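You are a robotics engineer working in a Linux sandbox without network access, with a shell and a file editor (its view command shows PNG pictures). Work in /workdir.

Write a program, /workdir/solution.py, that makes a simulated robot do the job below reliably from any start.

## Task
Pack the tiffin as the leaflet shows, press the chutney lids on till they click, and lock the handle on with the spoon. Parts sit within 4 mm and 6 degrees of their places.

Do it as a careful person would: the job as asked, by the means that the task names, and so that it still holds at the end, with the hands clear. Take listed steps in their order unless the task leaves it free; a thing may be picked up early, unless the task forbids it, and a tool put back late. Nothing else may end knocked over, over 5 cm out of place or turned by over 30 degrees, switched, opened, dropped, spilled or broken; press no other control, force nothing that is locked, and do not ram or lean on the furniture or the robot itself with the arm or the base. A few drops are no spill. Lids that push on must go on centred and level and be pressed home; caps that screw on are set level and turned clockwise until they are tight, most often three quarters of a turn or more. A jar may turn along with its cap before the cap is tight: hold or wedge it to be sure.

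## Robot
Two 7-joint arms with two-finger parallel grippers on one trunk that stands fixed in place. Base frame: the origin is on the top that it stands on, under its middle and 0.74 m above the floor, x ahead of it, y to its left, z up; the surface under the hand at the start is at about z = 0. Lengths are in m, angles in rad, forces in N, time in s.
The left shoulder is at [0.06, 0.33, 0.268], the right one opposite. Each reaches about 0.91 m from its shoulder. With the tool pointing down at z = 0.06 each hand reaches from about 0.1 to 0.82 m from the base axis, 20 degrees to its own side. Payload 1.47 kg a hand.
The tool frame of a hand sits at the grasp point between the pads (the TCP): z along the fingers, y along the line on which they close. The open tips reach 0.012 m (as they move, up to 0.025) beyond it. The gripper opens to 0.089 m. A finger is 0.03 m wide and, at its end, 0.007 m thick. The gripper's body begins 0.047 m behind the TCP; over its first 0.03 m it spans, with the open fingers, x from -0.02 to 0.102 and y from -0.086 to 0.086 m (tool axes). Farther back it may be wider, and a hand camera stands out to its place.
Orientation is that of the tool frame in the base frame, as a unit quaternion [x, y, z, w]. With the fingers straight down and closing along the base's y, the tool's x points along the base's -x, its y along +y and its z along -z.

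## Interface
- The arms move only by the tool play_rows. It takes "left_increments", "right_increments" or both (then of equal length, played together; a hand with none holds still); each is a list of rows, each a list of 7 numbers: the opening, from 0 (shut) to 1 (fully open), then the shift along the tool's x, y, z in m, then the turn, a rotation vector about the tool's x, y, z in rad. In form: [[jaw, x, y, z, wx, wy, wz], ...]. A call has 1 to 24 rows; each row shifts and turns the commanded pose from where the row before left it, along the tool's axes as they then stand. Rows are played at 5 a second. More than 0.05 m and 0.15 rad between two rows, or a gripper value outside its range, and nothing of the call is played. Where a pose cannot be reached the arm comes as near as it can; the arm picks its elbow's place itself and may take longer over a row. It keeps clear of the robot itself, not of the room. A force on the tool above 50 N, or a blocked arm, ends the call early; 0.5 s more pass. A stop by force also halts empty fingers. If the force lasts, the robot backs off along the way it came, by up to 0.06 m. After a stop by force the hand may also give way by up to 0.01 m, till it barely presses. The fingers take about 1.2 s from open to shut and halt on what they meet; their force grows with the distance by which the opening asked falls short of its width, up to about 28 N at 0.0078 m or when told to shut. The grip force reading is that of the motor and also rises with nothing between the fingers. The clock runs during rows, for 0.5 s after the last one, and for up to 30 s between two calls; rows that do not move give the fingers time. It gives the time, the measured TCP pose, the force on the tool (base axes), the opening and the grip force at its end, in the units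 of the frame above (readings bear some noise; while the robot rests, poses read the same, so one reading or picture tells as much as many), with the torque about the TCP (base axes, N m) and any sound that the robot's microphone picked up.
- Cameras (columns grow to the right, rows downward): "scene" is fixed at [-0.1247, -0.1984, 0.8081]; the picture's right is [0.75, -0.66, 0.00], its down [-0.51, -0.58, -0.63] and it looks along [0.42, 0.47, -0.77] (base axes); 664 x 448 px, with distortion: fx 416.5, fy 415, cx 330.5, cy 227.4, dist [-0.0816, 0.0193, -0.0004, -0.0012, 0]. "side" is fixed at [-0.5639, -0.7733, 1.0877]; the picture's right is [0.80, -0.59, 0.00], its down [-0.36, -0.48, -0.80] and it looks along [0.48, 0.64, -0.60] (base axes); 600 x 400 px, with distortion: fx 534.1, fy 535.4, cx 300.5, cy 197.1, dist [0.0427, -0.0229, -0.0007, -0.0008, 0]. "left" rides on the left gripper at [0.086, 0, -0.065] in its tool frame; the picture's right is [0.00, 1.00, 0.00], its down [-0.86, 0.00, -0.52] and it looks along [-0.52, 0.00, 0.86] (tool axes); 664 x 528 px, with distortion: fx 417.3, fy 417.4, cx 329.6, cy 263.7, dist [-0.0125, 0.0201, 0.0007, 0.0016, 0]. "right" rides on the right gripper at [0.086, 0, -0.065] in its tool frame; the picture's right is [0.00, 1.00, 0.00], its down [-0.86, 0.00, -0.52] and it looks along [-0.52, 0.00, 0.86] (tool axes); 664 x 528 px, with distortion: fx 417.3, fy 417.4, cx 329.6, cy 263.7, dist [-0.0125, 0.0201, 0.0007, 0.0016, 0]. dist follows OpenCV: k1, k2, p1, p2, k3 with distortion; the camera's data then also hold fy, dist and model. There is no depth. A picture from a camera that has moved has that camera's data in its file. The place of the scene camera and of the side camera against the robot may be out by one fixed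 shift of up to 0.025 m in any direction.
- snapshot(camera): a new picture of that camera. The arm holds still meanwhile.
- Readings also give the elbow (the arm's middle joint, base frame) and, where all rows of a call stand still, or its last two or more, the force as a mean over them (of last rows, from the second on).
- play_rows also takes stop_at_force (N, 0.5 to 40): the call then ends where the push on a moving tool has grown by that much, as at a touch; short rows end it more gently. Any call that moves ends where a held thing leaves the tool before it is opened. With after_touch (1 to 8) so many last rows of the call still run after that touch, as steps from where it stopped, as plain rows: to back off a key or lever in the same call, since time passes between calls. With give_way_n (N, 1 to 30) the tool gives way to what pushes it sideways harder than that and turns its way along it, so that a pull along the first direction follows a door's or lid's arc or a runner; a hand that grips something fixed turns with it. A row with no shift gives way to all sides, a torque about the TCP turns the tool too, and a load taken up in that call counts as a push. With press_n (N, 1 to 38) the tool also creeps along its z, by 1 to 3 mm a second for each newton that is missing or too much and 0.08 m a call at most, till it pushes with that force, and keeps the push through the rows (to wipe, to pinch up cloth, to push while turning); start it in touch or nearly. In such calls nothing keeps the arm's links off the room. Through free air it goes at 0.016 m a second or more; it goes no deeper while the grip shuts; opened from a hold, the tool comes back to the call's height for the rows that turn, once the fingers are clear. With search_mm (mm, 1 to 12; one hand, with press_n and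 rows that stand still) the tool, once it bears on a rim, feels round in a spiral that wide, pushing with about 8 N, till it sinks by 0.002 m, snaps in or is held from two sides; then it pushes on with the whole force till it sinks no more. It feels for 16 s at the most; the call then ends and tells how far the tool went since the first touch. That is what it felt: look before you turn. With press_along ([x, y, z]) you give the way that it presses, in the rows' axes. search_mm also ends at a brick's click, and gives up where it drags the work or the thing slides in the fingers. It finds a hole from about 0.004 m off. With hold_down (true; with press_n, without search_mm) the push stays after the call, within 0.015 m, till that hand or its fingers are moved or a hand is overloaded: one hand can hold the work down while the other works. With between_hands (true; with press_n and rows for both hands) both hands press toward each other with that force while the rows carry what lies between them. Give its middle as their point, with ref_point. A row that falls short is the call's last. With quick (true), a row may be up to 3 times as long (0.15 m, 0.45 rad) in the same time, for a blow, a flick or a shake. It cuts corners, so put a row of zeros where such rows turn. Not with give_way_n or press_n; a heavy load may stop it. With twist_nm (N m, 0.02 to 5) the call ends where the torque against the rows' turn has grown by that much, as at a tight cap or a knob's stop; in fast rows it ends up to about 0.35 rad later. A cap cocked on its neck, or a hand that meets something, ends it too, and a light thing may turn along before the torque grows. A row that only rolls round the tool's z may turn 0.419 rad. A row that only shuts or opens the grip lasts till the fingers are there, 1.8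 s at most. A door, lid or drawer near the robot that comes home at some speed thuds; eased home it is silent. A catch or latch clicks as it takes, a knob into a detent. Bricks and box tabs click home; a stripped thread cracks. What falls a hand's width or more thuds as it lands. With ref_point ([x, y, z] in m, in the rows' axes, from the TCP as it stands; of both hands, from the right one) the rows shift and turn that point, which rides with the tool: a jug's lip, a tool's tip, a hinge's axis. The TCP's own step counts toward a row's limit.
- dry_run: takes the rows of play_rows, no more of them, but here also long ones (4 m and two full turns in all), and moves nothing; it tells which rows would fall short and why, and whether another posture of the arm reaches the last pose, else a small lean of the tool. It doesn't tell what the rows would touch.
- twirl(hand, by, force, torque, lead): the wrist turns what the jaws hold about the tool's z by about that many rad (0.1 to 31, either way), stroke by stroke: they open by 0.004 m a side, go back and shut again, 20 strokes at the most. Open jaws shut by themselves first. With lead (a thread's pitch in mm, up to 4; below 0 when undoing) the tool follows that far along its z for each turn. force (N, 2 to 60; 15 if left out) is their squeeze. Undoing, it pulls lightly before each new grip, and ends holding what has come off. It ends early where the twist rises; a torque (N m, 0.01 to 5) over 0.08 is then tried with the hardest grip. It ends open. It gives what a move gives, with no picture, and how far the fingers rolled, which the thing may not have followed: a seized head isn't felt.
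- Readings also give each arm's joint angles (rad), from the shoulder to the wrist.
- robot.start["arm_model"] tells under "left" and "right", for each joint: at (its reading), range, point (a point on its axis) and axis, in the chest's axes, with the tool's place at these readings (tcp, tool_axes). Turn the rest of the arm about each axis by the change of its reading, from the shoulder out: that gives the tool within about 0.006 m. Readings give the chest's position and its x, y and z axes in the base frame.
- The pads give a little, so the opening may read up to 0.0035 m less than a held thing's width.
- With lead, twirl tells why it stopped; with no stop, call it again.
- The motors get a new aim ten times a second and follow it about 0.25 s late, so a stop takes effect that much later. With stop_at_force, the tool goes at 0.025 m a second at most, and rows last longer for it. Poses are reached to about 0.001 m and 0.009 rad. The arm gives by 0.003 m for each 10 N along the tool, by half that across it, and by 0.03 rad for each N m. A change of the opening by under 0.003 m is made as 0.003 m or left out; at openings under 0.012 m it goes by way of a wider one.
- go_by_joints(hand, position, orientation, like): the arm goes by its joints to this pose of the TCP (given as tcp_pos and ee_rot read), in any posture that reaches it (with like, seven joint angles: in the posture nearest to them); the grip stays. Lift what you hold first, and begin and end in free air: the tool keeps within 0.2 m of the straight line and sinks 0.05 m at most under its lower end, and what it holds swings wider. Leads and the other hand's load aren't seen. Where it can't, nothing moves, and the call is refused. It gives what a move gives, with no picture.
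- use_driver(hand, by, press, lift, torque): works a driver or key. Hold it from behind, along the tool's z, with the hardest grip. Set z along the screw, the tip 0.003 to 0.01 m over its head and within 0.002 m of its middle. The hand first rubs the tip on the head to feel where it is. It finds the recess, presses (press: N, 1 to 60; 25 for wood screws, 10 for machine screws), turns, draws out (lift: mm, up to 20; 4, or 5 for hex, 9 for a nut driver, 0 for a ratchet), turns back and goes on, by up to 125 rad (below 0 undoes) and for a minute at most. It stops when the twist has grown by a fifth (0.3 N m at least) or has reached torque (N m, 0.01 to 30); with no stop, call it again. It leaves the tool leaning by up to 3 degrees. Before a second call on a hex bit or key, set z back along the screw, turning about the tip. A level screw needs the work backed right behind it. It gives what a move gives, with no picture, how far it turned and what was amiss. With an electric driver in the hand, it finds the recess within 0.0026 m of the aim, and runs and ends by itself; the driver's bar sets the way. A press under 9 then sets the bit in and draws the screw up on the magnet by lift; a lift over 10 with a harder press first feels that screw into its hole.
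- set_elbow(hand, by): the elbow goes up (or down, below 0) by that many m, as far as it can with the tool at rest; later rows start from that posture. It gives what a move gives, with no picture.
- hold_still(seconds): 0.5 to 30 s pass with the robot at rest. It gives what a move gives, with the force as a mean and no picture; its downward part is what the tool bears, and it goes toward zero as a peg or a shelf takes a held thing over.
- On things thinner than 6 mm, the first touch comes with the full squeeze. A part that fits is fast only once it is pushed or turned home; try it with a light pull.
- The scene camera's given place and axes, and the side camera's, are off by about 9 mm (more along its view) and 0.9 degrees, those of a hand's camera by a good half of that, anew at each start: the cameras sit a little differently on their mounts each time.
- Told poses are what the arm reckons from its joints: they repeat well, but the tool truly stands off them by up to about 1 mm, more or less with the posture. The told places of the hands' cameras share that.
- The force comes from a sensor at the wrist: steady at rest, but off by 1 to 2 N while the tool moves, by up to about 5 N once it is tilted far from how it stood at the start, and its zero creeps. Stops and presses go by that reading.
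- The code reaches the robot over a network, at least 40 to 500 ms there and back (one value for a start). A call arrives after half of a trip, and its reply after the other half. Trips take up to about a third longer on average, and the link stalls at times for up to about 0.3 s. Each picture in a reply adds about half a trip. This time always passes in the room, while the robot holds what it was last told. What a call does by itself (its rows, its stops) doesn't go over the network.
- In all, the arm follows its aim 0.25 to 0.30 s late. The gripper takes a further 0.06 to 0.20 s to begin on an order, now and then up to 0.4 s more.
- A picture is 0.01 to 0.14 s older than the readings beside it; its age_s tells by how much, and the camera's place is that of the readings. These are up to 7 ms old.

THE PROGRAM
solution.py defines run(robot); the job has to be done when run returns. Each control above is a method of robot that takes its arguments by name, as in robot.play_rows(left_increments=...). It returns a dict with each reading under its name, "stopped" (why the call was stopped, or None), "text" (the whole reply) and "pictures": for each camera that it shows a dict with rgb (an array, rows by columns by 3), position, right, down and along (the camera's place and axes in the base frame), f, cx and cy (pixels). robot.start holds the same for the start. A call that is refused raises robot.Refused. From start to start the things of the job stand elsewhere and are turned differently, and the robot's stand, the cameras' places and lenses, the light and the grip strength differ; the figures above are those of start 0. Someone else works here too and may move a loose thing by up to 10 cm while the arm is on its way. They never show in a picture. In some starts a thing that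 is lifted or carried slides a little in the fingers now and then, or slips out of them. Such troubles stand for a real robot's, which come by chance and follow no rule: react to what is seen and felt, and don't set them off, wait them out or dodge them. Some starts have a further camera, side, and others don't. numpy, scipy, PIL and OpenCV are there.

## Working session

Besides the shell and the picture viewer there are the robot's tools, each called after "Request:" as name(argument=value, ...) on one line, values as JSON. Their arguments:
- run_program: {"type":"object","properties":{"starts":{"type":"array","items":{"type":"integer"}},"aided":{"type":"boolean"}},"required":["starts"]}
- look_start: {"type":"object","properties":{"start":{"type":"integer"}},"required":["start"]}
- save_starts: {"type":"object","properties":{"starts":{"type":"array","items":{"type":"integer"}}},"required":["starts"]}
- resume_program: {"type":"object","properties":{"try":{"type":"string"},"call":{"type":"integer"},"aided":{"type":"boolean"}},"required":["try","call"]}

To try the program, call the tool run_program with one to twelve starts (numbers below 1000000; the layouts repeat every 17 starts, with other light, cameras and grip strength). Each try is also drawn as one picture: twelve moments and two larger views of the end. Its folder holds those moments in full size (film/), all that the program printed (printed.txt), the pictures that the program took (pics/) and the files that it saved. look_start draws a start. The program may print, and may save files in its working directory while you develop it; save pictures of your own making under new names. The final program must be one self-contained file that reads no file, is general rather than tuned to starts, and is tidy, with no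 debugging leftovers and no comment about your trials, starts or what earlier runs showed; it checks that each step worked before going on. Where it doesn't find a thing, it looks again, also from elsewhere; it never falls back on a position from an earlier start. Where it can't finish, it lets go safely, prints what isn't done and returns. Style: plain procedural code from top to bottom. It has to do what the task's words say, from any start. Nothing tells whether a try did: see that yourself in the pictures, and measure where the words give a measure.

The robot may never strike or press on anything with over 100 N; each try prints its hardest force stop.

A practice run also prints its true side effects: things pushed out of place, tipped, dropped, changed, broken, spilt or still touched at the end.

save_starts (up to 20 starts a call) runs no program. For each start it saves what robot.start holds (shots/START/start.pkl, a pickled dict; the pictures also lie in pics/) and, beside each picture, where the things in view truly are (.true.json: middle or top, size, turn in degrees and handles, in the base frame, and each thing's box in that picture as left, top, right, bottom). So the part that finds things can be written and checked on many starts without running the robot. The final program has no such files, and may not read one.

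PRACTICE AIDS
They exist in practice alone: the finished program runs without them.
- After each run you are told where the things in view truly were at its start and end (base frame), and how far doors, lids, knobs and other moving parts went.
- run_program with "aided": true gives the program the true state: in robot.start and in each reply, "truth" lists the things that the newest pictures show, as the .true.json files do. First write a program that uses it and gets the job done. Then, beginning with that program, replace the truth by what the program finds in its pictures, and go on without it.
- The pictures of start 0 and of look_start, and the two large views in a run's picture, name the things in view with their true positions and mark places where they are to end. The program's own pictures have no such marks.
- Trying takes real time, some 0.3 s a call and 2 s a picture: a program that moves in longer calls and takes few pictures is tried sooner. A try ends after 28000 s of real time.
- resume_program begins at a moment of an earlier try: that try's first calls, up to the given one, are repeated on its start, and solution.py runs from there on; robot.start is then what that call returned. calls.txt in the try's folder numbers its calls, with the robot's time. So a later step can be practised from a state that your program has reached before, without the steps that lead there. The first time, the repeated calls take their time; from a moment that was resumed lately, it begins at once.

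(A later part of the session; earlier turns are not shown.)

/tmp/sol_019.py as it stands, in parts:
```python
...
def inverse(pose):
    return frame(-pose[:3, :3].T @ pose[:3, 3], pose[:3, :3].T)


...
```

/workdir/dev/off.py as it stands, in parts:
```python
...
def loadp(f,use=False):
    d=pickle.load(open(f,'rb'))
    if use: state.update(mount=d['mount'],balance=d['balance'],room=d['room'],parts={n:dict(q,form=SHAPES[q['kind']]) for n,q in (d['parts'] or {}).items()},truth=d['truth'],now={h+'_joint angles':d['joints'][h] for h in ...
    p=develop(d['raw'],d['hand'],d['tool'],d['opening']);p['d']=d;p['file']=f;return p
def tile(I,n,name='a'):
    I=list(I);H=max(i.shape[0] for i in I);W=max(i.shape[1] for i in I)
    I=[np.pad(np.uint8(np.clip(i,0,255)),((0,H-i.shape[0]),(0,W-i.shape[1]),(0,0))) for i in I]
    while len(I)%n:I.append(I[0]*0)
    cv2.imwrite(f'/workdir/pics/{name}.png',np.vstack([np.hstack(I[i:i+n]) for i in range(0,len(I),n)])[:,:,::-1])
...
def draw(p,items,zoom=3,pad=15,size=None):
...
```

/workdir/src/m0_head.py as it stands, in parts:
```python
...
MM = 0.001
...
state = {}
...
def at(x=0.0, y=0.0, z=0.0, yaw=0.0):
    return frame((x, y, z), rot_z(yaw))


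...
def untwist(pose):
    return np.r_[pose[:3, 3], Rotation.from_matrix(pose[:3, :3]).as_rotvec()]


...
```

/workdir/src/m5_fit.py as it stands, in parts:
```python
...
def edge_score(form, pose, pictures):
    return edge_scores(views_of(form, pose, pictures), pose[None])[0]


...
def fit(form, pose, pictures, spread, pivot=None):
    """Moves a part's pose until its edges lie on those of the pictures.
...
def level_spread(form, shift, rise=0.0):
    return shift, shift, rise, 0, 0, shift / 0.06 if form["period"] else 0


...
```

```bash
cd /workdir; ls runs/054_start53 | grep -v '^p[0-9]' ; cat dev/lg.sh; grep -n -E "FAILED|left the tool|thud|search|refused" runs/054_start53/log.txt | cut -c1-200 | head -70
```

```text
calls.txt
film
film.png
log.txt
pics
printed.txt
solution.py
#!/bin/bash
# lg.sh run_start t0 t1 [exclude-pattern]
awk -v a=$2 -v b=$3 '{t=substr($1,2)+0; if(t>=a&&t<=b)print}' /workdir/runs/$1/log.txt | grep -v "${4:- go \| picture \|found\| glide \[}" | sed -e 's/the force on the tool changed by as much as was asked; the commanded pose now lies on the row.s line, as far along as the tool got/FORCE/' -e 's/  */ /g' | cut -c1-230
671:[1097.2]  said play_rows heard: thud
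672:[1097.2]  said play_rows stopped in row 8 (right hand): the held thing left the tool; the commanded pose is now the measured one
687:[1106.9] ! FAILED red pot None
702:[1121.9]   picture 87 right search
705:[1126.6]   picture 88 right search
708:[1131.4]   picture 89 right search
709:[1131.4]  search red pot 0 0.37 [ 0.6184 -0.018  -0.    ] None
710:[1131.4]  search red pot 0 0.31 [ 0.4429  0.033  -0.0002] None
716:[1140.6]   picture 90 left search
719:[1144.2]   picture 91 left search
723:[1148.6]   picture 92 left search
726:[1154.2]   picture 93 left search
729:[1161.7]   picture 94 left search
732:[1165.4]   picture 95 left search
735:[1170.8]   picture 96 left search
738:[1174.9]   picture 97 left search
741:[1182.8]   picture 98 left search
747:[1193.3]   picture 99 right search
750:[1196.2]   picture 100 right search
753:[1200.2]   picture 101 right search
756:[1203.3]   picture 102 right search
759:[1211.0]   picture 103 right search
762:[1214.5]   picture 104 right search
765:[1217.4]   picture 105 right search
768:[1222.2]   picture 106 right search
771:[1225.7]   picture 107 right search
772:[1225.7]  search red pot 1 0.29 [0.4388 0.0381 0.    ] None
773:[1225.7]  search red pot 1 0.27 [ 0.6192 -0.0174  0.    ] None
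774:[1225.7]  search red pot 1 0.03 [ 0.2572 -0.1281 -0.0009] None
775:[1225.7]  search red pot 1 0.02 [ 0.3184 -0.1275 -0.0004] None
776:[1225.7]  search red pot 1 0.01 [ 0.319  -0.0678 -0.    ] None
777:[1225.7]  search red pot 1 0.0 [ 0.075   0.1583 -0.0006] None
783:[1235.4]   picture 108 left search
787:[1241.2]   picture 109 left search
790:[1247.8]   picture 110 left search
793:[1252.3]   picture 111 left search
796:[1256.3]   picture 112 left search
799:[1259.6]   picture 113 left search
802:[1264.8]   picture 114 left search
805:[1267.6]   picture 115 left search
808:[1271.8]   picture 116 left search
814:[1280.9]   picture 117 right search
817:[1284.6]   picture 118 right search
820:[1291.8]   picture 119 right search
823:[1295.4]   picture 120 right search
826:[1299.6]   picture 121 right search
829:[1302.8]   picture 122 right search
832:[1306.4]   picture 123 right search
836:[1314.9]   picture 124 right search
839:[1319.5]   picture 125 right search
840:[1319.5]  search red pot 2 0.27 [ 0.6181 -0.0207  0.    ] None
841:[1319.5]  search red pot 2 0.18 [0.4314 0.0473 0.0001] None
842:[1319.5]  search red pot 2 0.02 [ 0.2503 -0.1221 -0.0009] None
843:[1319.5]  search red pot 2 0.02 [ 0.2529 -0.0604 -0.0006] None
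844:[1319.5]  search red pot 2 0.02 [ 0.313  -0.1221 -0.0012] None
845:[1319.5]  search red pot 2 0.0 [ 0.0752  0.1583 -0.0005] None
```

View /workdir/runs/054_start53/film.png

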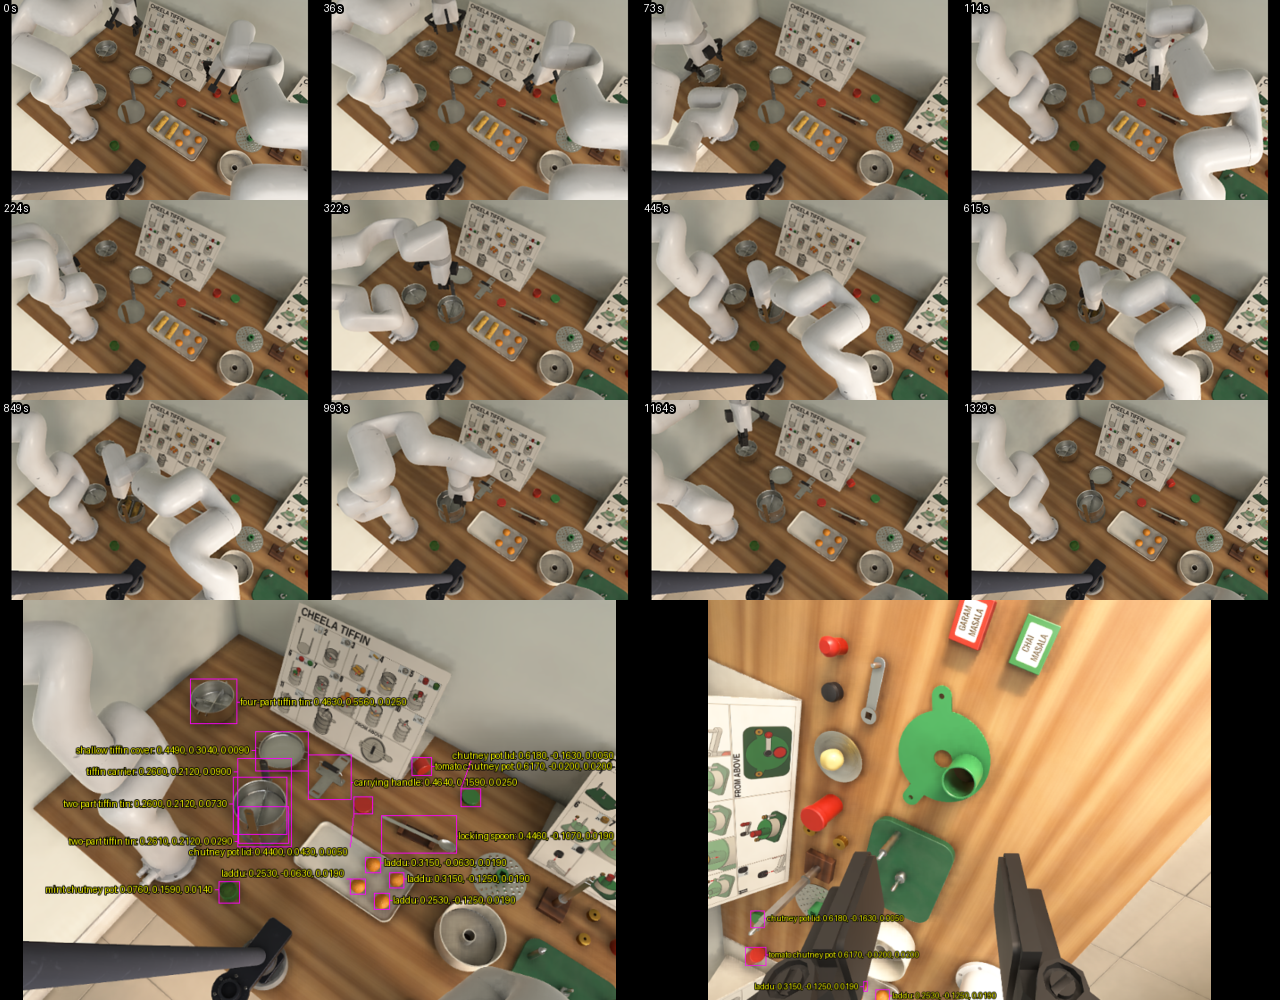

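```bash
cd /workdir; dev/lg.sh 054_start53 1040 1122 ' go \| picture ' | head -60; grep -n -E "^ *(6[0-9][0-9])" runs/054_start53/calls.txt | awk '$0 ~ /10[89][0-9]\./' | cut -c1-220 | head -20
```

```text
[1048.5] route right 0 2
[1054.8] route right 0 1
[1060.3] track carrier 0.74 moved [ 0.8 -1.2 -0.2 -0. 0. -12.2] true None inspect
[1060.3] track middle tin 0.92 moved [ 0.6 -0.2 -1.6 -0. 0. 15.7] true None inspect
[1060.3] plan red pot 1.8 right [0.4525 0.3787 0. 1.5431 0. 1.2197 2.8087] [1.2484 0.4338 0. 1.4623 0. 1.2456 2.3837] False
[1060.3] route left 0 1
[1064.2] route right 0 1
[1068.6] route right 0 1
[1070.4] route right 0 1
[1078.2] glide [582.9 -75.8 93.7] [ 0.7 -0.2 0.5 2.6 -1.1 -2.3] [0.2 0.8 0.2] 0.0541
[1079.3] track red pot 0.84 moved [ 0.6 -0.1 0. -0. 0. 0. ] true None pick red pot
[1080.9] glide [583.3 -75.5 72.7] [ 0.2 0.4 -0.4 2.6 -1.1 -2.3] [0. 0.4 0.1] 0.0541
[1084.3] glide [583.6 -75.3 37.6] [ 0.9 0.6 -0.2 2.6 -1.1 -2.3] [-0.2 0.9 0.3] 0.0541
[1084.3] pick miss [-0.7 -0. 0.1]
[1087.6] grip 0.0345 0.0385 10.0 [-0.2 0.9 0.5]
[1088.5] glide [583.6 -75.3 43.6] [ 0.2 0.4 -0.6 2.6 -1.1 -2.3] [0.5 1. 0.3] 0.0385
[1097.2] said play_rows heard: thud
[1097.2] said play_rows stopped in row 8 (right hand): the held thing left the tool; the commanded pose is now the measured one
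[1097.2] glide stop [ -0.5 -0.5 -26.9] [-0.1 1.1 0.2]
[1097.2] route right 0 1
[1098.2] route right 0 1
[1100.8] glide [248.8 235.4 229. ] [-0.1 -0.1 0.4 1.1 1.7 -0.8] [ 0. 1.1 -0.1] 0.0343
[1101.9] hold red pot 0.01 0.03 off grip [ 2.5 1.1 0.3 0.4 -3.5 0. ] slid [-0.2 -0. -9.3 0. 0.2 0. ] true None 0.0343
[1102.9] glide [248.8 235.4 232. ] [ 0.1 -0.2 -0. 1.1 1.7 -0.8] [ 0.1 1.3 -0.2] 0.0343
[1103.7] glide [248.8 235.4 232. ] [ 0.2 -0.2 0.4 1.1 1.7 -0.8] [-0.1 1.2 -0.2] 0.0343
[1104.8] hold red pot 0.01 0.16 off grip [ 2.3 1. 0.3 0.6 -5.2 0. ] slid [ -0.4 0. -18.6 -0.1 -16.5 -0. ] true None 0.0343
[1105.8] glide [248.8 235.4 235. ] [ 0.1 0.1 0. 1.1 1.7 -0.8] [0. 0.8 0.1] 0.0343
[1106.9] ! FAILED red pot None
[1109.5] glide [248.8 235.4 238. ] [-0. 0. 0.1 1.1 1.7 -0.8] [0.2 0.8 0.2] 0.0445
[1109.5] route left 0 1
[1110.4] route right 0 1
[1112.5] route right 0 1
[1118.1] track red pot 0.0 moved [10.2 -5.6 -0. 0. 0. 0. ] true None inspect
[1118.1] track carrier 0.75 moved [ 0.1 0.1 -0. -0. 0. 0.6] true None inspect
[1118.1] track middle tin 0.92 moved [-0. -0. -0.1 -0. 0. -2.9] true None inspect
[1118.1] route right 0 1
[1121.9] route right 0 1
```

```bash
cd /workdir && for r in 054_start52 054_start55; do echo $r; grep -E "FAILED|left the tool|thud|search .* 0\.[4-9]" runs/$r/log.txt | cut -c1-160 | head -20; done; grep -l "left the tool" runs/*/log.txt | wc -l; grep -h -B0 "FAILED" runs/0[3-5]*/log.txt | cut -c1-120
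```

```text
054_start52
[2831.4]  said play_rows stopped in row 4 (left hand): the held thing left the tool; the commanded pose is now the measured one
054_start55
[217.3]  said play_rows stopped in row 6 (right hand): the held thing left the tool; the commanded pose is now the measured one
[230.1] ! FAILED lower tin None
[262.4] ! search lower tin 0 0.91 [ 0.2473  0.2706 -0.0001] None
[1653.4]  said play_rows stopped in row 5 (right hand): the held thing left the tool; the commanded pose is now the measured one
[1991.2]  said play_rows stopped in row 1 (left hand): the held thing left the tool; the commanded pose is now the measured one
[2078.7]  said play_rows stopped in row 4 (right hand): the held thing left the tool; the commanded pose is now the measured one
[2161.0]  said play_rows stopped in row 4 (right hand): the held thing left the tool; the commanded pose is now the measured one
[2346.5]  said play_rows heard: thud
[2346.5]  said play_rows stopped in row 24 (right hand): the held thing left the tool; the commanded pose is now the measured one
[2355.6] ! FAILED cover None
[2384.9] ! search cover 0 0.93 [0.404  0.268  0.0001] None
35
[2110.5] ! FAILED spoon [156.7  -0.9  -6.4] y0.0 t15/0
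--
[356.6] ! FAILED first roll [172.7 -47.8  -5.9] y88.4 t0/0
--
[461.6] ! FAILED first roll [171.7 -60.5  -6. ] y84.5 t0/0
--
[1572.7] ! FAILED second laddu [44.5 43.8 -1.8] y0.0 t35/0
--
[381.7] ! FAILED first roll [147.7 -53.1  -5.9] y59.0 t0/0
--
[440.9] ! FAILED first roll [ -43.  -170.9   -6. ] y-27.4 t0/0
--
[465.2] ! FAILED second roll [0.1 0.9 0.3] y0.2 t0/0
--
[349.2] ! FAILED first roll [169.  -59.1  -5.6] y85.5 t0/0
--
[698.6] ! FAILED first roll [  24.5 -152.3   -5.2] y0.6 t0/0
--
[1116.7] ! FAILED first roll [  23.8 -151.4   -5.4] y0.4 t0/0
--
[1534.2] ! FAILED first roll [  24.6 -149.7   -5.3] y0.7 t0/0
--
[1952.5] ! FAILED first roll [  26.1 -147.5   -5.3] y1.4 t0/0
--
[2661.5] ! FAILED second roll [ 0.5 35.1  0.8] y0.0 t0/0
--
[3067.7] ! FAILED second roll [ 0.2 35.8  0.7] y0.3 t0/0
--
[1106.9] ! FAILED red pot None
--
[230.1] ! FAILED lower tin None
--
[2355.6] ! FAILED cover None
```

```bash
cd /workdir && cat runs/054_start52/printed.txt | head; grep -E " seen | plan |lowered|left the tool|poke" runs/054_start52/log.txt | awk '{t=substr($1,2)+0; if(t>1300)print}' | sed -e 's/\[[- 0-9.]\{40,\}\]//g' -e 's/  */ /g' | cut -c1-150 | head -90
```

```text
The tiffin is packed and locked.
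{'left the tool': 1, 'lowered': 36, ' plan ': 41}
[1315.4] lowered green pot [0. 0.] -0.7 at [-0.3 -0.5] lead [ 0.4 0.4 -0.6] [-0.1 0.4 0.8] [-0.05, 0.05, 0.0]
[1333.2] ! green pot l seen [0.4 1.2] true None
[1333.2] plan red lid 1.8 left False
[1401.7] lowered red lid [0. 0.] 5.5 at [ 0.2 -0.2] lead [-0.2 0.2 -0.5] [0.2 0.5 0.7] [-0.06, 0.06, 0.01]
[1408.3] lowered red lid [0.8 0. ] 5.9 at [-0. -0.3] lead [ 0.4 0.4 -0.7] [0.2 0.6 0.3] [-0.07, 0.03, 0.01]
[1416.3] lowered red lid [-0.6 0.5] 1.3 at [-0.7 -0.1] lead [ 0.3 0.7 -0.9] [0.1 0.3 0.5] [-0.04, 0.02, -0.01]
[1432.6] ! red lid l seen [-1.1 -0.5] true None
[1432.6] plan red lid 0.7 left None False
[1476.6] ! red lid l seen [-1.5 -1.8] true None
[1476.6] plan red lid 0.7 left None False
[1520.3] ! red lid l seen [ 0.1 -0.3] true None
[1520.3] plan green lid 3.2 left False
[1520.3] plan green lid 3.2 left False
[1604.7] lowered green lid [0. 0.] 1.4 at [0.5 0. ] lead [-0.2 0.2 -0.4] [0.2 0.6 0.9] [-0.08, 0.05, -0.02]
[1623.1] ! green lid l seen [0.4 1.5] true None
[1623.1] plan green lid 3.3 left None False
[1673.2] ! green lid l seen [-0.8 0.3] true None
[1673.2] plan upper tin 0.7 left False
[1736.0] lowered upper tin [0. 0.] 81.7 at [0.6 0.2] lead [ 0.1 0.4 -0.2] [ 0.4 0.4 -0.1] [-0.1, 0.02, 0.0]
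[1745.3] lowered upper tin [0.8 0. ] 82.3 at [ 0.3 -0.1] lead [ 0.1 0.1 -0.2] [0.1 0.1 0.5] [-0.14, 0.05, 0.0]
[1754.9] lowered upper tin [-0.6 0.5] 82.3 at [ 0.6 -0.3] lead [ 0.1 -0.4 -0.6] [-0.2 0.2 -0.4] [-0.03, -0.09, -0.01]
[1764.3] lowered upper tin [ 0.2 -0.8] 82.4 at [0.1 0.1] lead [0. 0.1 0. ] [ 0.3 -0.2 0.2] [-0.07, 0.03, 0.0]
[1800.0] lowered upper tin [0.2 0.8] 2.7 at [ 0.4 -0.2] lead [-0.2 0.1 0.5] [ 0. 0. -0.5] [0.01, -0.01, -0.03]
[1820.8] ! upper tin l seen [1.2 0.1] true None
[1820.8] plan first laddu 2.2 left False
[1931.1] lowered first laddu [0. 0.] -0.8 at [-0.1 0. ] lead [ 0.2 0.1 -0.9] [-0.2 0.3 -0.2] [-0.04, 0.0, 0.0]
[1951.4] ! first laddu l seen [-1.8 0.2] true None
[1951.4] plan second laddu 3.9 left False
[2069.3] lowered second laddu [0. 0.] -0.4 at [0.2 0.4] lead [ 0.3 0.2 -0.2] [0. 0.2 0.1] [0.0, 0.01, -0.01]
[2093.1] ! second laddu l seen [-3. -3.1] true None
[2093.1] plan second laddu 6.6 left False
[2153.2] ! second laddu l seen [-3. -2.8] true None
[2153.2] plan second laddu 6.6 left False
[2206.8] ! second laddu l seen [-0.6 -0.5] true None
[2206.8] plan first laddu 3.7 left False
[2255.6] ! first laddu l seen [-1.9 0.2] true None
[2255.6] plan second laddu 6.8 left False
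[2318.7] ! second laddu l seen [-0.9 -1.1] true None
[2318.7] plan first laddu 3.7 left False
[2366.2] ! first laddu l seen [ 0.2 -0.6] true None
[2366.2] plan third laddu 3.3 left False
[2492.8] lowered third laddu [0. 0.] 0.5 at [-0.1 -0.6] lead [ 0.2 -0.4 -0.6] [ 0.1 0.2 -0.1] [-0.02, 0.03, -0.01]
[2508.9] ! third laddu l seen [ 2.8 -3.1] true None
[2508.9] plan third laddu 4.3 left False
[2552.6] ! third laddu l seen [-0.4 -1.1] true None
[2552.6] plan fourth laddu 4.7 left False
[2681.1] lowered fourth laddu [0. 0.] -0.3 at [-0. 0.2] lead [-0.3 0.1 -0. ] [0.2 0. 0. ] [0.02, 0.04, 0.0]
[2697.5] ! fourth laddu l seen [-2.9 0.3] true None
[2697.5] plan fourth laddu 5.2 left False
[2745.6] ! fourth laddu l seen [-0.2 -0.4] true None
[2745.6] plan second laddu 11.3 left False
[2800.5] ! second laddu l seen [-4. -3.3] true None
[2800.5] plan second laddu 10.8 left False
[2831.4] said play_rows stopped in row 4 (left hand): the held thing left the tool; the commanded pose is now the measured one
[2861.6] ! second laddu l seen [-4.2 -2. ] true None
[2861.6] plan second laddu 8.2 left False
[2920.0] ! second laddu l seen [-1.4 -1.3] true None
[3030.2] plan cover 1.5 left False
[3097.2] lowered cover [0. 0.] 26.2 at [0.1 0.1] lead [-0.5 -0. -1.3] [0.9 0.4 0.6] [0.01, 0.13, -0.09]
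[3106.3] lowered cover [0.8 0. ] 26.7 at [-0.6 0.1] lead [-0. -0.2 0.3] [0.4 0.2 0. ] [0.01, 0.04, -0.09]
[3115.9] lowered cover [-0.6 0.5] 26.4 at [0.5 0.1] lead [-0.2 0.1 -0. ] [1.2 0.4 0.1] [0.05, 0.08, -0.13]
[3125.0] lowered cover [ 0.2 -0.8] 28.7 at [0.7 0.3] lead [-0.1 -0. -0.8] [1.4 0.4 0.4] [0.02, 0.12, -0.12]
[3134.4] lowered cover [0.2 0.8] 27.0 at [0.3 0.1] lead [-0.1 -0.1 -0.4] [ 0.1 0.2 -0.1] [-0.08, 0.05, -0.09]
[3144.0] lowered cover [-0.6 -0.5] 25.3 at [1. 0.] lead [-0.5 -0.4 0.1] [1.1 0.3 0.2] [0.04, 0.06, -0.1]
[3153.4] lowered cover [1.5 0. ] 28.7 at [-0.2 -0.9] lead [-0.7 -0.3 -0.5] [ 0.4 0.7 -0.2] [-0.03, 0.1, -0.03]
[3164.0] lowered cover [0.3 1.5] 22.3 at [-0.1 -0.3] lead [-1.1 0.1 0. ] [ 0.7 -0.6 -0.3] [-0.05, 0.05, 0.04]
[3169.5] lowered cover [-1.4 0.5] 31.7 at [0.2 0.3] lead [-1.1 0.1 0. ] [1.4 0.1 0.2] [0.04, 0.12, -0.04]
[3178.7] lowered cover [-0.8 -1.3] 34.4 at [ 0.4 -0.6] lead [-0.2 0.4 0.1] [ 0.2 -0.1 0.7] [-0.04, 0.08, -0.01]
[3188.2] lowered cover [ 1.1 -1. ] 34.0 at [0.5 0.4] lead [-0.4 0.3 0. ] [0.8 0.2 0.2] [-0.06, 0.15, -0.01]
[3208.8] lowered cover [1.1 1. ] 4.5 at [ 0.4 -0.2] lead [-1. 0.2 -1.4] [0.4 0. 0.2] [-0.03, 0.14, 0.0]
[3221.1] lowered cover [-0.7 1.3] 1.8 at [-0. -0.7] lead [-0.5 0.3 -0.7] [1.7 0.2 0.3] [-0.03, 0.09, -0.04]
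[3236.5] ! cover l seen [ 0.7 -1.5] true None
[3236.5] plan handle 0.7 left False
[3299.5] lowered handle [0. 0.] -0.5 at [ 0. -0.1] lead [ 0.1 0.6 -0.4] [0.8 0.2 1.2] [-0.09, 0.1, 0.0]
[3312.7] ! handle l seen [-0.3 -0.5] true None
[3312.7] plan spoon 1.4 left False
[3363.1] poke 0.0645 0.3 0 True [0.2 0.3 0. ] None
[3373.8] poke -0.0615 0.3 0 False [ 0.5 0.4 -0.4] None
[3377.8] poke -0.0615 1.8 0 False [0.6 0.4 0.3] None
[3382.4] poke -0.0615 -1.2 0 False [0.5 0.6 0. ] None
[3388.1] poke -0.0615 3.3 0 True [ 0.5 0.2 -0.3] None
[3405.0] ! spoon l seen [1. 0.2] true None
```

```bash
cd /workdir && dev/lg.sh 054_start52 3025 3140 ' go \| picture \|route\|said' | cut -c1-200 | head -60
```

```text
[3030.2] track carrier 0.75 moved [ 0.1 -0.3 0. -0. 0. -2.8] true None inspect
[3030.2] track upper tin 0.9 moved [ 0. 0.1 -0.3 0. 0. 1.6] true None inspect
[3030.2] track first laddu 0.8 moved [-0. -0. 0. -0. -0. 0.] true None inspect
[3030.2] track second laddu 0.84 moved [ 0.1 -0.1 0. -0. 0. 0. ] true None inspect
[3030.2] track third laddu 0.83 moved [-0. -0. 0. -0. -0. -0.] true None inspect
[3030.2] track fourth laddu 0.78 moved [ 0.1 0. 0. 0. -0. 0. ] true None inspect
[3030.2] plan cover 1.5 left [-0.2621 -0.4747 -0. 2.4958 0. 1.1205 -2.1428] [ 0.0593 -0.8423 0. 2.7181 0. 1.2657 1.7904] False
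[3053.8] glide [379.6 415.7 91.3] [-0.2 -0.2 0.3 -1.9 6. -1.8] [0.5 0.4 0.2] 0.0216
[3055.1] track cover 0.79 moved [ 0.9 -0.3 0. -0. 0. -42.7] true None pick cover
[3057.2] glide [380.9 418.8 70.3] [ 0.4 -0.2 -0.6 0. -0. -1.7] [ 0.3 -0.1 -0.1] 0.0216
[3061.0] glide [380.9 419. 34.8] [ 0.7 0.1 -0.5 -1.1 1.6 -4.5] [0.1 0.2 0.4] 0.0216
[3061.0] pick miss [-0.3 -0.4 -0. ]
[3064.4] grip 0.0 0.0048 26.4 [0.1 0.2 0.7]
[3065.5] glide [380.9 419. 40.8] [-0.1 -0.1 -1.3 0. -0. -4.5] [ 0.4 0.1 -0.8] 0.0048
[3076.4] glide [380.9 419. 226.5] [ 0.6 -0.1 -0.5 0. -0. -1.7] [-0.1 0.1 -0.6] 0.0048
[3082.9] glide [301.9 315.6 226.5] [-0.2 0.1 -0.3 -1.3 -1.5 4.6] [ 0.5 0.5 -0.4] 0.0048
[3084.3] hold cover 0.31 0.61 off grip [ 0.8 0.3 -0.3 2.7 -1.2 6.8] slid [ 0.8 -0.3 0.2 0.3 8. -0.2] true None 0.0048
[3084.3] track carrier 0.51 moved [ 0.3 0.6 -0. -0. 0. -2.8] true None hold cover
[3085.9] glide [301.9 315.6 226.5] [-0.2 0.1 -0.3 -1.3 -1.5 4.6] [ 0.6 0.5 -0.4] 0.0048
[3087.3] glide [301.9 315.6 223.5] [-0.2 0.2 -0.5 -1.3 -1.5 4.6] [ 0.5 0.4 -0.3] 0.0048
[3088.9] glide [301.7 315.7 220.2] [-0.2 0.2 -0.6 -1.3 -1.5 4.6] [ 0.8 0.4 -0.5] 0.0048
[3094.4] glide [301.7 315.8 201. ] [ 0. 0.7 -1.9 -1.5 1.3 -1. ] [2.3 0.1 1.2] 0.0048
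[3097.2] glide stop [ 0.6 0.1 11.5] [0.9 0.4 0.6]
[3097.2] lowered cover [0. 0.] 26.2 at [0.1 0.1] lead [-0.5 -0. -1.3] [0.9 0.4 0.6] [0.01, 0.13, -0.09]
[3099.1] glide [301.6 315.7 208.4] [-0.1 0.3 0. 1.3 1.5 -3.9] [ 0.3 0. -0.4] 0.0048
[3100.3] hold cover 0.46 0.5 off grip [ 0.8 0.3 -0.3 2.7 -1.2 6.8] slid [-0.4 -0.5 1.3 -0.4 -4.6 -0.1] true None 0.0048
[3102.7] glide [302.2 315.6 204.1] [ 0.1 0.3 0.3 1.3 1.5 -3.9] [ 0.3 0.4 -0.1] 0.0048
[3103.9] glide [302.3 315.5 202.1] [ 0.2 -0.2 0.8 2.8 0.2 -2.6] [-0.3 0.2 0.7] 0.0048
[3106.3] glide stop [-0.5 0.2 10.4] [0.4 0.2 0. ]
[3106.3] lowered cover [0.8 0. ] 26.7 at [-0.6 0.1] lead [-0. -0.2 0.3] [0.4 0.2 0. ] [0.01, 0.04, -0.09]
[3108.1] glide [302.4 315.5 208.9] [-0. -0.3 -0.7 0. -0. 0.3] [ 0.6 0.5 -0.6] 0.0048
[3109.4] hold cover 0.45 0.46 off grip [ 0.8 0.3 -0.3 2.7 -1.2 6.8] slid [-0.5 -0.3 0.9 -0.1 -6.4 -0.5] true None 0.0048
[3111.4] glide [301.2 315.9 206.2] [-0.4 -0.5 0. 0. -0. 0.3] [ 0.4 0.6 -0.2] 0.0048
[3113.2] glide [301.5 316.3 203. ] [-0.2 0.4 -0.2 0. -0. 0.3] [ 0.3 0.2 -0.2] 0.0048
[3115.9] glide stop [ 0.7 -0.1 10.4] [1.2 0.4 0.1]
[3115.9] lowered cover [-0.6 0.5] 26.4 at [0.5 0.1] lead [-0.2 0.1 -0. ] [1.2 0.4 0.1] [0.05, 0.08, -0.13]
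[3117.7] glide [301.3 316.3 208.6] [-0.1 0.5 -0.7 0. -0. -1. ] [ 0.3 0.1 -0.3] 0.0048
[3119.0] hold cover 0.41 0.56 off grip [ 0.8 0.3 -0.3 2.7 -1.2 6.8] slid [ 0.6 -0. -1.2 0.8 37.8 0.7] true None 0.0048
[3121.1] glide [301.9 315. 205.6] [ 0. -0.1 -1. 2.1 5.2 2.4] [0.4 1.2 0.2] 0.0048
[3122.7] glide [302.1 314.8 202. ] [ 0. 0.2 -0.8 0.6 6.5 3.7] [0.2 2.3 0.4] 0.0048
[3125.0] glide stop [ 0.8 0.3 13.5] [1.4 0.4 0.4]
[3125.0] lowered cover [ 0.2 -0.8] 28.7 at [0.7 0.3] lead [-0.1 -0. -0.8] [1.4 0.4 0.4] [0.02, 0.12, -0.12]
[3126.9] glide [302.1 314.8 209.7] [-0.4 0.1 -0.5 -1.7 -2.2 -1.9] [ 0.5 0.3 -0.3] 0.0048
[3128.2] hold cover 0.26 0.56 off grip [ 0.8 0.3 -0.3 2.7 -1.2 6.8] slid [ 1.3 -0.1 -0.1 -0.3 41.2 -0.6] true None 0.0048
[3130.3] glide [302.2 315.7 206. ] [-0.3 -0.2 -0.7 -1.1 -2.8 -3.1] [ 0.6 -0.3 0.8] 0.0048
[3131.7] glide [302.3 315.9 203. ] [ 0.3 0.3 -0.3 -2.9 1.3 -3.1] [ 0.5 0.3 -0.6] 0.0048
[3134.4] glide stop [ 0.4 0.3 11.4] [ 0.1 0.2 -0.1]
[3134.4] lowered cover [0.2 0.8] 27.0 at [0.3 0.1] lead [-0.1 -0.1 -0.4] [ 0.1 0.2 -0.1] [-0.08, 0.05, -0.09]
[3136.3] glide [302.3 315.8 209.1] [-0.3 0.3 0.1 -2.9 1.3 -3.1] [ 0.2 0.3 -0.4] 0.0048
[3137.6] hold cover 0.41 0.45 off grip [ 0.8 0.3 -0.3 2.7 -1.2 6.8] slid [ 0.3 -0. 0.1 0.1 8.2 0.6] true None 0.0048
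[3139.6] glide [301.1 315. 205.7] [ 0.4 0.1 -0.2 5.6 0.5 -1. ] [ 0.6 0.3 -0.3] 0.0048
```

```bash
cd /workdir && for r in runs/05[04]_start*; do echo -n "$r: "; grep lowered $r/log.txt | awk '{n=$3; if($4 !~ /^\[/) n=n"_"$4; c[n]++; } END{for(k in c) if(c[k]>1) printf "%s=%d ", k, c[k]; print ""}'; done
```

```text
runs/050_start46: red_lid=3 
runs/050_start47: middle_tin=4 green_lid=4 cover=2 
runs/050_start49: 
runs/050_start50: 
runs/054_start51: green_lid=3 cover=2 
runs/054_start52: upper_tin=5 middle_tin=4 red_lid=3 cover=13 
runs/054_start53: middle_tin=5 
runs/054_start54: green_lid=15 red_lid=6 
runs/054_start55: lower_tin=2 
runs/054_start56: upper_tin=3 middle_tin=5 cover=3 
```

```bash
cd /workdir && cat dev/off.py; grep -E "picture .*(cover|upper tin|middle tin)" runs/054_start52/log.txt | head -20; grep -h -E "track (cover|.* tin).* pick" runs/05[04]*/log.txt | sed -e 's/  */ /g' | cut -c1-120
```

```text
import sys,glob,pickle,os
for m in sorted(glob.glob('/workdir/src/m*.py'))+['/workdir/src/dbg.py']: exec(compile(open(m).read(),m,'exec'))
state.update(tag="",offline=True,mount={h:np.zeros(6) for h in HANDS},balance={h:np.ones(3) for h in HANDS})
def reset(): state.update(mount={h:np.zeros(6) for h in HANDS},balance={h:np.ones(3) for h in HANDS})
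def loadp(f,use=False):
    d=pickle.load(open(f,'rb'))
    if use: state.update(mount=d['mount'],balance=d['balance'],room=d['room'],parts={n:dict(q,form=SHAPES[q['kind']]) for n,q in (d['parts'] or {}).items()},truth=d['truth'],now={h+'_joint angles':d['joints'][h] for h in HANDS})
    p=develop(d['raw'],d['hand'],d['tool'],d['opening']);p['d']=d;p['file']=f;return p
def tile(I,n,name='a'):
    I=list(I);H=max(i.shape[0] for i in I);W=max(i.shape[1] for i in I)
    I=[np.pad(np.uint8(np.clip(i,0,255)),((0,H-i.shape[0]),(0,W-i.shape[1]),(0,0))) for i in I]
    while len(I)%n:I.append(I[0]*0)
    cv2.imwrite(f'/workdir/pics/{name}.png',np.vstack([np.hstack(I[i:i+n]) for i in range(0,len(I),n)])[:,:,::-1])
def loadrun(d,cal=True):
    reset();F=sorted(glob.glob(d+'/p*.pkl'));P=[loadp(f) for f in F[:30]]
    for h in HANDS: state['balance'][h]=balance_colours([p for p in P[:12] if p['hand']==h])
    for l in open(d+'/log.txt'):
        if 'mount' in l:
            w=l.split('mount')[1];state['mount'][w.split()[0]]=np.array(w.split('[')[1].split(']')[0].split(),float)/1000
    for p in P:correct(p)
    T={}
    for p in P:
        for o in p['d']['truth'] or []:T[o['name'],round(o['centre'][0],2),round(o['centre'][1],2)]=o
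    return P,list(T.values())
def draw(p,items,zoom=3,pad=15,size=None):
    px=[project(p,moved(pose,edges_in_view(SHAPES[k],pose,p)[0])) for k,pose in items];A=np.vstack(px)
    lo=np.maximum(A.min(0)-pad,0).astype(int);hi=np.minimum(A.max(0)+pad,[664,528]).astype(int)
    if size:zoom=size/max(hi-lo)
    im=cv2.resize(p['raw'][lo[1]:hi[1],lo[0]:hi[0]],None,fx=zoom,fy=zoom,interpolation=cv2.INTER_CUBIC)
    for a,c in zip(px,itertools.cycle([(255,0,255),(0,80,255),(0,255,255)])):
        for u in a: cv2.circle(im,tuple(np.int32(((u-lo+0.5)*zoom-0.5)*16).tolist()),18,c,-1,cv2.LINE_AA,4)
    return im[::-1,::-1]
[976.6]   picture 65 left pick middle tin
[988.5]   picture 66 left pick middle tin
[1003.9]   picture 67 left hold middle tin
[1027.8]   picture 68 left hold middle tin
[1063.6]   picture 69 left hold middle tin
[1073.5]   picture 70 left hold middle tin
[1697.0]   picture 107 left pick upper tin
[1709.2]   picture 108 left pick upper tin
[1726.9]   picture 109 left hold upper tin
[1739.2]   picture 110 left hold upper tin
[1748.5]   picture 111 left hold upper tin
[1758.1]   picture 112 left hold upper tin
[1767.4]   picture 113 left hold upper tin
[3055.1]   picture 186 left pick cover
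[3066.9]   picture 187 left pick cover
[3084.3]   picture 188 left hold cover
[3100.3]   picture 189 left hold cover
[3109.4]   picture 190 left hold cover
[3119.0]   picture 191 left hold cover
[3128.2]   picture 192 left hold cover
[214.8] track lower tin 0.81 moved [ 0. -0.2 0. -0. -0. 5.8] true [ 0. -0.2 -0.3] y-0.7 t0/0 pick lower tin
[586.6] track middle tin 0.84 moved [-0.1 -0.5 -0. 0. 0. -3.3] true [ 0.4 -0.4 -0.6] y0.3 t0/0 pick middle tin
[1144.5] track upper tin 0.84 moved [ 0. -0.5 0. -0. -0. -0.7] true [-0.2 0.1 0. ] y0.3 t0/0 pick upper tin
[1999.8] track cover 0.81 moved [ 0.4 -0.5 0. -0. -0. -2.3] true [-0.2 0.1 -0.2] y-0.1 t0/0 pick cover
[242.3] track lower tin 0.86 moved [ 1. -0.1 0. 0. -0. -2.7] true [-0.4 -0. 0.2] y0.4 t0/0 pick lower tin
[659.0] track middle tin 0.82 moved [-0.3 -0.2 0. -0. 0. 2.9] true [ 0.8 -0. 0.2] y-0.1 t0/0 pick middle tin
[1452.3] track upper tin 0.87 moved [-0.1 -0.3 0. -0. 0. 1. ] true [ 0.4 1. -0. ] y-0.5 t0/0 pick upper tin
[2263.2] track cover 0.84 moved [-0.1 -0.1 0. -0. 0. 1.1] true [-0.2 0.8 -0.1] y-0.3 t0/0 pick cover
[226.2] track lower tin 0.86 moved [ 0.1 0.1 0. -0. -0. -4.2] true [-0.4 -1.1 0.7] y-0.3 t0/0 pick lower tin
[687.4] track middle tin 0.82 moved [-0.1 -0.1 0. -0. 0. 5.9] true [0.7 0.2 0.5] y-0.6 t0/0 pick middle tin
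[213.7] track lower tin 0.72 moved [-1. 0.2 -0. 0. -0. -4.3] true [ 1. -0.8 -1.3] y0.2 t0/0 pick lower tin
[560.7] track middle tin 0.76 moved [-0.3 1.8 -0. 0. -0. 1.1] true [-0.6 -1.2 -1. ] y-0.4 t0/0 pick middle tin
[1221.6] track upper tin 0.81 moved [ 0.2 0.2 0. 0. -0. 1.2] true [-0.4 -1. -0.4] y-0.4 t0/0 pick upper tin
[2043.7] track cover 0.81 moved [ 0.8 -0.7 -0. 0. 0. -2.9] true [ 0.1 0.6 -0.7] y0.3 t0/0 pick cover
[237.3] track lower tin 0.84 moved [-0.5 0. -0. 0. 0. -1.7] true None pick lower tin
[801.4] track middle tin 0.85 moved [ 0.5 -0.1 -0. 0. 0. -8.1] true None pick middle tin
[1370.2] track upper tin 0.86 moved [-0.5 -0.4 0. 0. -0. -0.3] true None pick upper tin
[2213.6] track cover 0.84 moved [ 0.2 -0.2 -0. 0. -0. 3.6] true None pick cover
[233.1] track lower tin 0.81 moved [ 0.7 -0.1 0. -0. -0. -0.7] true None pick lower tin
[976.6] track middle tin 0.87 moved [ 0.4 0.1 -0. 0. 0. -4. ] true None pick middle tin
[1697.0] track upper tin 0.81 moved [ 0.5 0.1 -0. 0. 0. -4.9] true None pick upper tin
[3055.1] track cover 0.79 moved [ 0.9 -0.3 0. -0. 0. -42.7] true None pick cover
[219.5] track lower tin 0.84 moved [-1.8 0. -0. 0. -0. 1.6] true None pick lower tin
[923.7] track middle tin 0.72 moved [ 1.2 -0.9 0. -0. -0. -5.4] true None pick middle tin
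[210.4] track lower tin 0.83 moved [-1.1 -0.6 -0. 0. 0. 1.4] true None pick lower tin
[698.4] track middle tin 0.75 moved [-1.4 -0.6 0. -0. 0. 0. ] true None pick middle tin
[1446.9] track upper tin 0.79 moved [ 0.4 0.8 -0. -0. 0. -3.2] true None pick upper tin
[2221.4] track cover 0.76 moved [ 2.2 -0.6 0. -0. -0. -0.4] true None pick cover
[205.7] track lower tin 0.85 moved [ 0.8 -1.4 0. 0. -0. -2.6] true None pick lower tin
[286.6] track lower tin 0.87 moved [-0.1 0.2 -0. 0. 0. -3.8] true None pick lower tin
[713.4] track middle tin 0.87 moved [ 0.3 -0.6 0. -0. -0. -1.5] true None pick middle tin
[1278.8] track upper tin 0.89 moved [ 0.4 -0. 0. -0. 0. -2.4] true None pick upper tin
[2331.2] track cover 0.82 moved [-0.2 1.2 0. -0. -0. -2.4] true None pick cover
[2404.2] track cover 0.83 moved [ 0.2 -0.5 0. -0. -0. -2.7] true None pick cover
[201.7] track lower tin 0.84 moved [-2.2 -2.1 0. -0. -0. -1.1] true None pick lower tin
[747.3] track middle tin 0.89 moved [-0.2 0.4 0. -0. 0. 5.3] true None pick middle tin
[1316.4] track upper tin 0.88 moved [ 0. -0.7 0. -0. -0. 0.1] true None pick upper tin
[2030.1] track cover 0.83 moved [ 1.3 -1. 0. 0. 0. -4.2] true None pick cover
```

```bash
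cd /workdir && cat > /tmp/t.py <<'EOF'
exec(open('dev/off.py').read())
p=loadp('runs/054_start52/p186.pkl',True)
c=state['parts']['cover'];form=c['form']
P0=c['pose']
P1=fit(form,P0,[p],level_spread(form,4*MM))
P2=fit(form,P0,[p],level_spread(form,1*MM))
for P in (P1,P2):print(edge_score(form,P,[p]),(untwist(inverse(P0)@P)*1000).round(1))
print([(y,round(edge_score(form,P1@at(yaw=y/1000),[p]),3)) for y in range(-30,80,8)])
tile([draw(p,[('cover',P1)],size=640),draw(p,[('cover',P2)],size=640)],2)
EOF
python3 /tmp/t.py
```

```text
0.7881822227981584 [  0.9  -0.3   0.   -0.    0.  -42.7]
0.838529006078087 [ 0.9 -0.3  0.  -0.   0.  -2.7]
[(-30, np.float64(0.703)), (-22, np.float64(0.707)), (-14, np.float64(0.727)), (-6, np.float64(0.766)), (2, np.float64(0.787)), (10, np.float64(0.775)), (18, np.float64(0.772)), (26, np.float64(0.782)), (34, np.float64(0.82)), (42, np.float64(0.837)), (50, np.float64(0.809)), (58, np.float64(0.773)), (66, np.float64(0.768)), (74, np.float64(0.79))]
```

View /workdir/pics/a.png

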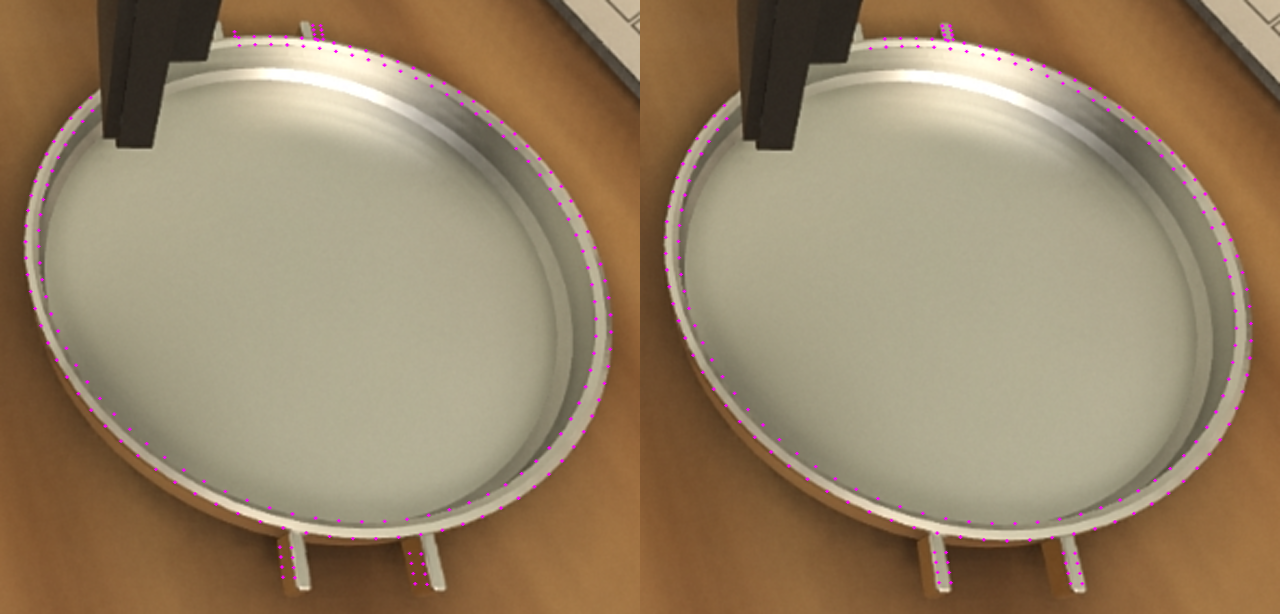

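```bash
cd /workdir && cat > /tmp/s.py <<'EOF'
import glob,re,collections
N=collections.Counter()
for f in sorted(glob.glob('runs/*/log.txt')):
    L=open(f).read().splitlines();cur=None;tg=0;n=0;ev=[];z=0
    for i,l in enumerate(L):
        m=re.match(r'\[([\d.]+)\]\s+!?\s*(.*)',l)
        if not m:continue
        t=float(m[1]);s=m[2]
        k=re.match(r'plan ([a-z ]+) ',s)
        if k:cur=k[1]
        if s.startswith('grip '):tg=t
        if re.match(r'lowered .*\[0\. 0\.\]',s):n+=1
        if 'thud' in s or 'FAILED' in s:
            g=[x for x in L[max(i-14,0):i+3] if 'glide stop' in x]
            ev.append(f"{cur} {'thud' if 'thud' in s else 'FAILED'} +{t-tg:.0f}s")
    if n>2 or ev:print(f[5:-8],n,'; '.join(ev)[:170])
EOF
python3 /tmp/s.py | tail -60
```

```text
012_start12 0 lower tin FAILED +5s
012_start17 0 lower tin FAILED +24s
014_start23 0 spoon FAILED +4s
014_start26 0 spoon FAILED +19s
014_start30 0 spoon FAILED +5s
015_start17 0 green pot FAILED +12s
015_start18 0 second roll FAILED +6s
015_start20 0 red pot FAILED +6s
015_start21 0 lower tin FAILED +12s
019_start18 0 second roll FAILED +18s; second roll FAILED +18s; second roll FAILED +18s; second roll FAILED +18s; second roll FAILED +18s; second roll FAILED +18s; second roll FAILED +
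019_start19 0 first roll FAILED +18s; first roll FAILED +21s; first roll FAILED +22s; first roll FAILED +18s; first roll FAILED +18s; first roll FAILED +21s; first roll FAILED +21s; fi
019_start21 0 first roll FAILED +23s; first roll FAILED +23s; first roll FAILED +22s; first roll FAILED +22s; first roll FAILED +23s; first roll FAILED +24s; first roll FAILED +25s; fi
023_start18 0 red lid FAILED +87s
023_start19 0 third laddu FAILED +10s; spoon FAILED +68s
023_start21 0 middle tin FAILED +89s
023_start22 0 second roll thud +18s; second roll FAILED +24s
025_start20 19 upper tin FAILED +122s; upper tin FAILED +131s
025_start21 13 first roll FAILED +26s; first roll FAILED +26s; first roll FAILED +26s; first roll FAILED +25s; first roll FAILED +28s; first roll FAILED +28s; first roll FAILED +28s; fi
025_start22 17 second roll FAILED +23s; second roll FAILED +26s; first laddu FAILED +22s; second laddu thud +13s; second laddu FAILED +24s
025_start24 16 first roll FAILED +21s; second roll FAILED +21s; second roll FAILED +22s; first laddu FAILED +20s; second laddu thud +7s; second laddu FAILED +20s
039_start17 16 
039_start21 16 
039_start22 15 spoon FAILED +17s
039_start24 2 first roll FAILED +22s; first roll thud +12s; first roll FAILED +27s
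039_start27 15 second laddu thud +15s; second laddu FAILED +29s
039_start31 15 
042_start35 15 first roll FAILED +22s
042_start36 15 first roll FAILED +26s
042_start37 2 second roll FAILED +37s
042_start40 15 
042_start41 15 first roll FAILED +20s
042_start42 15 
042_start43 15 
042_start45 15 
044_start42 17 first roll FAILED +322s; first roll FAILED +323s; first roll FAILED +325s; first roll FAILED +323s; second roll FAILED +325s; second roll FAILED +323s
047_start42 4 
049_start42 4 
050_start46 15 
050_start47 15 
050_start49 6 
050_start50 15 
053_start49 3 
054_start51 16 
054_start52 15 
054_start53 4 red pot thud +10s; red pot FAILED +19s
054_start54 15 
054_start55 15 lower tin FAILED +16s; cover thud +7s; cover FAILED +16s
054_start56 15 
```

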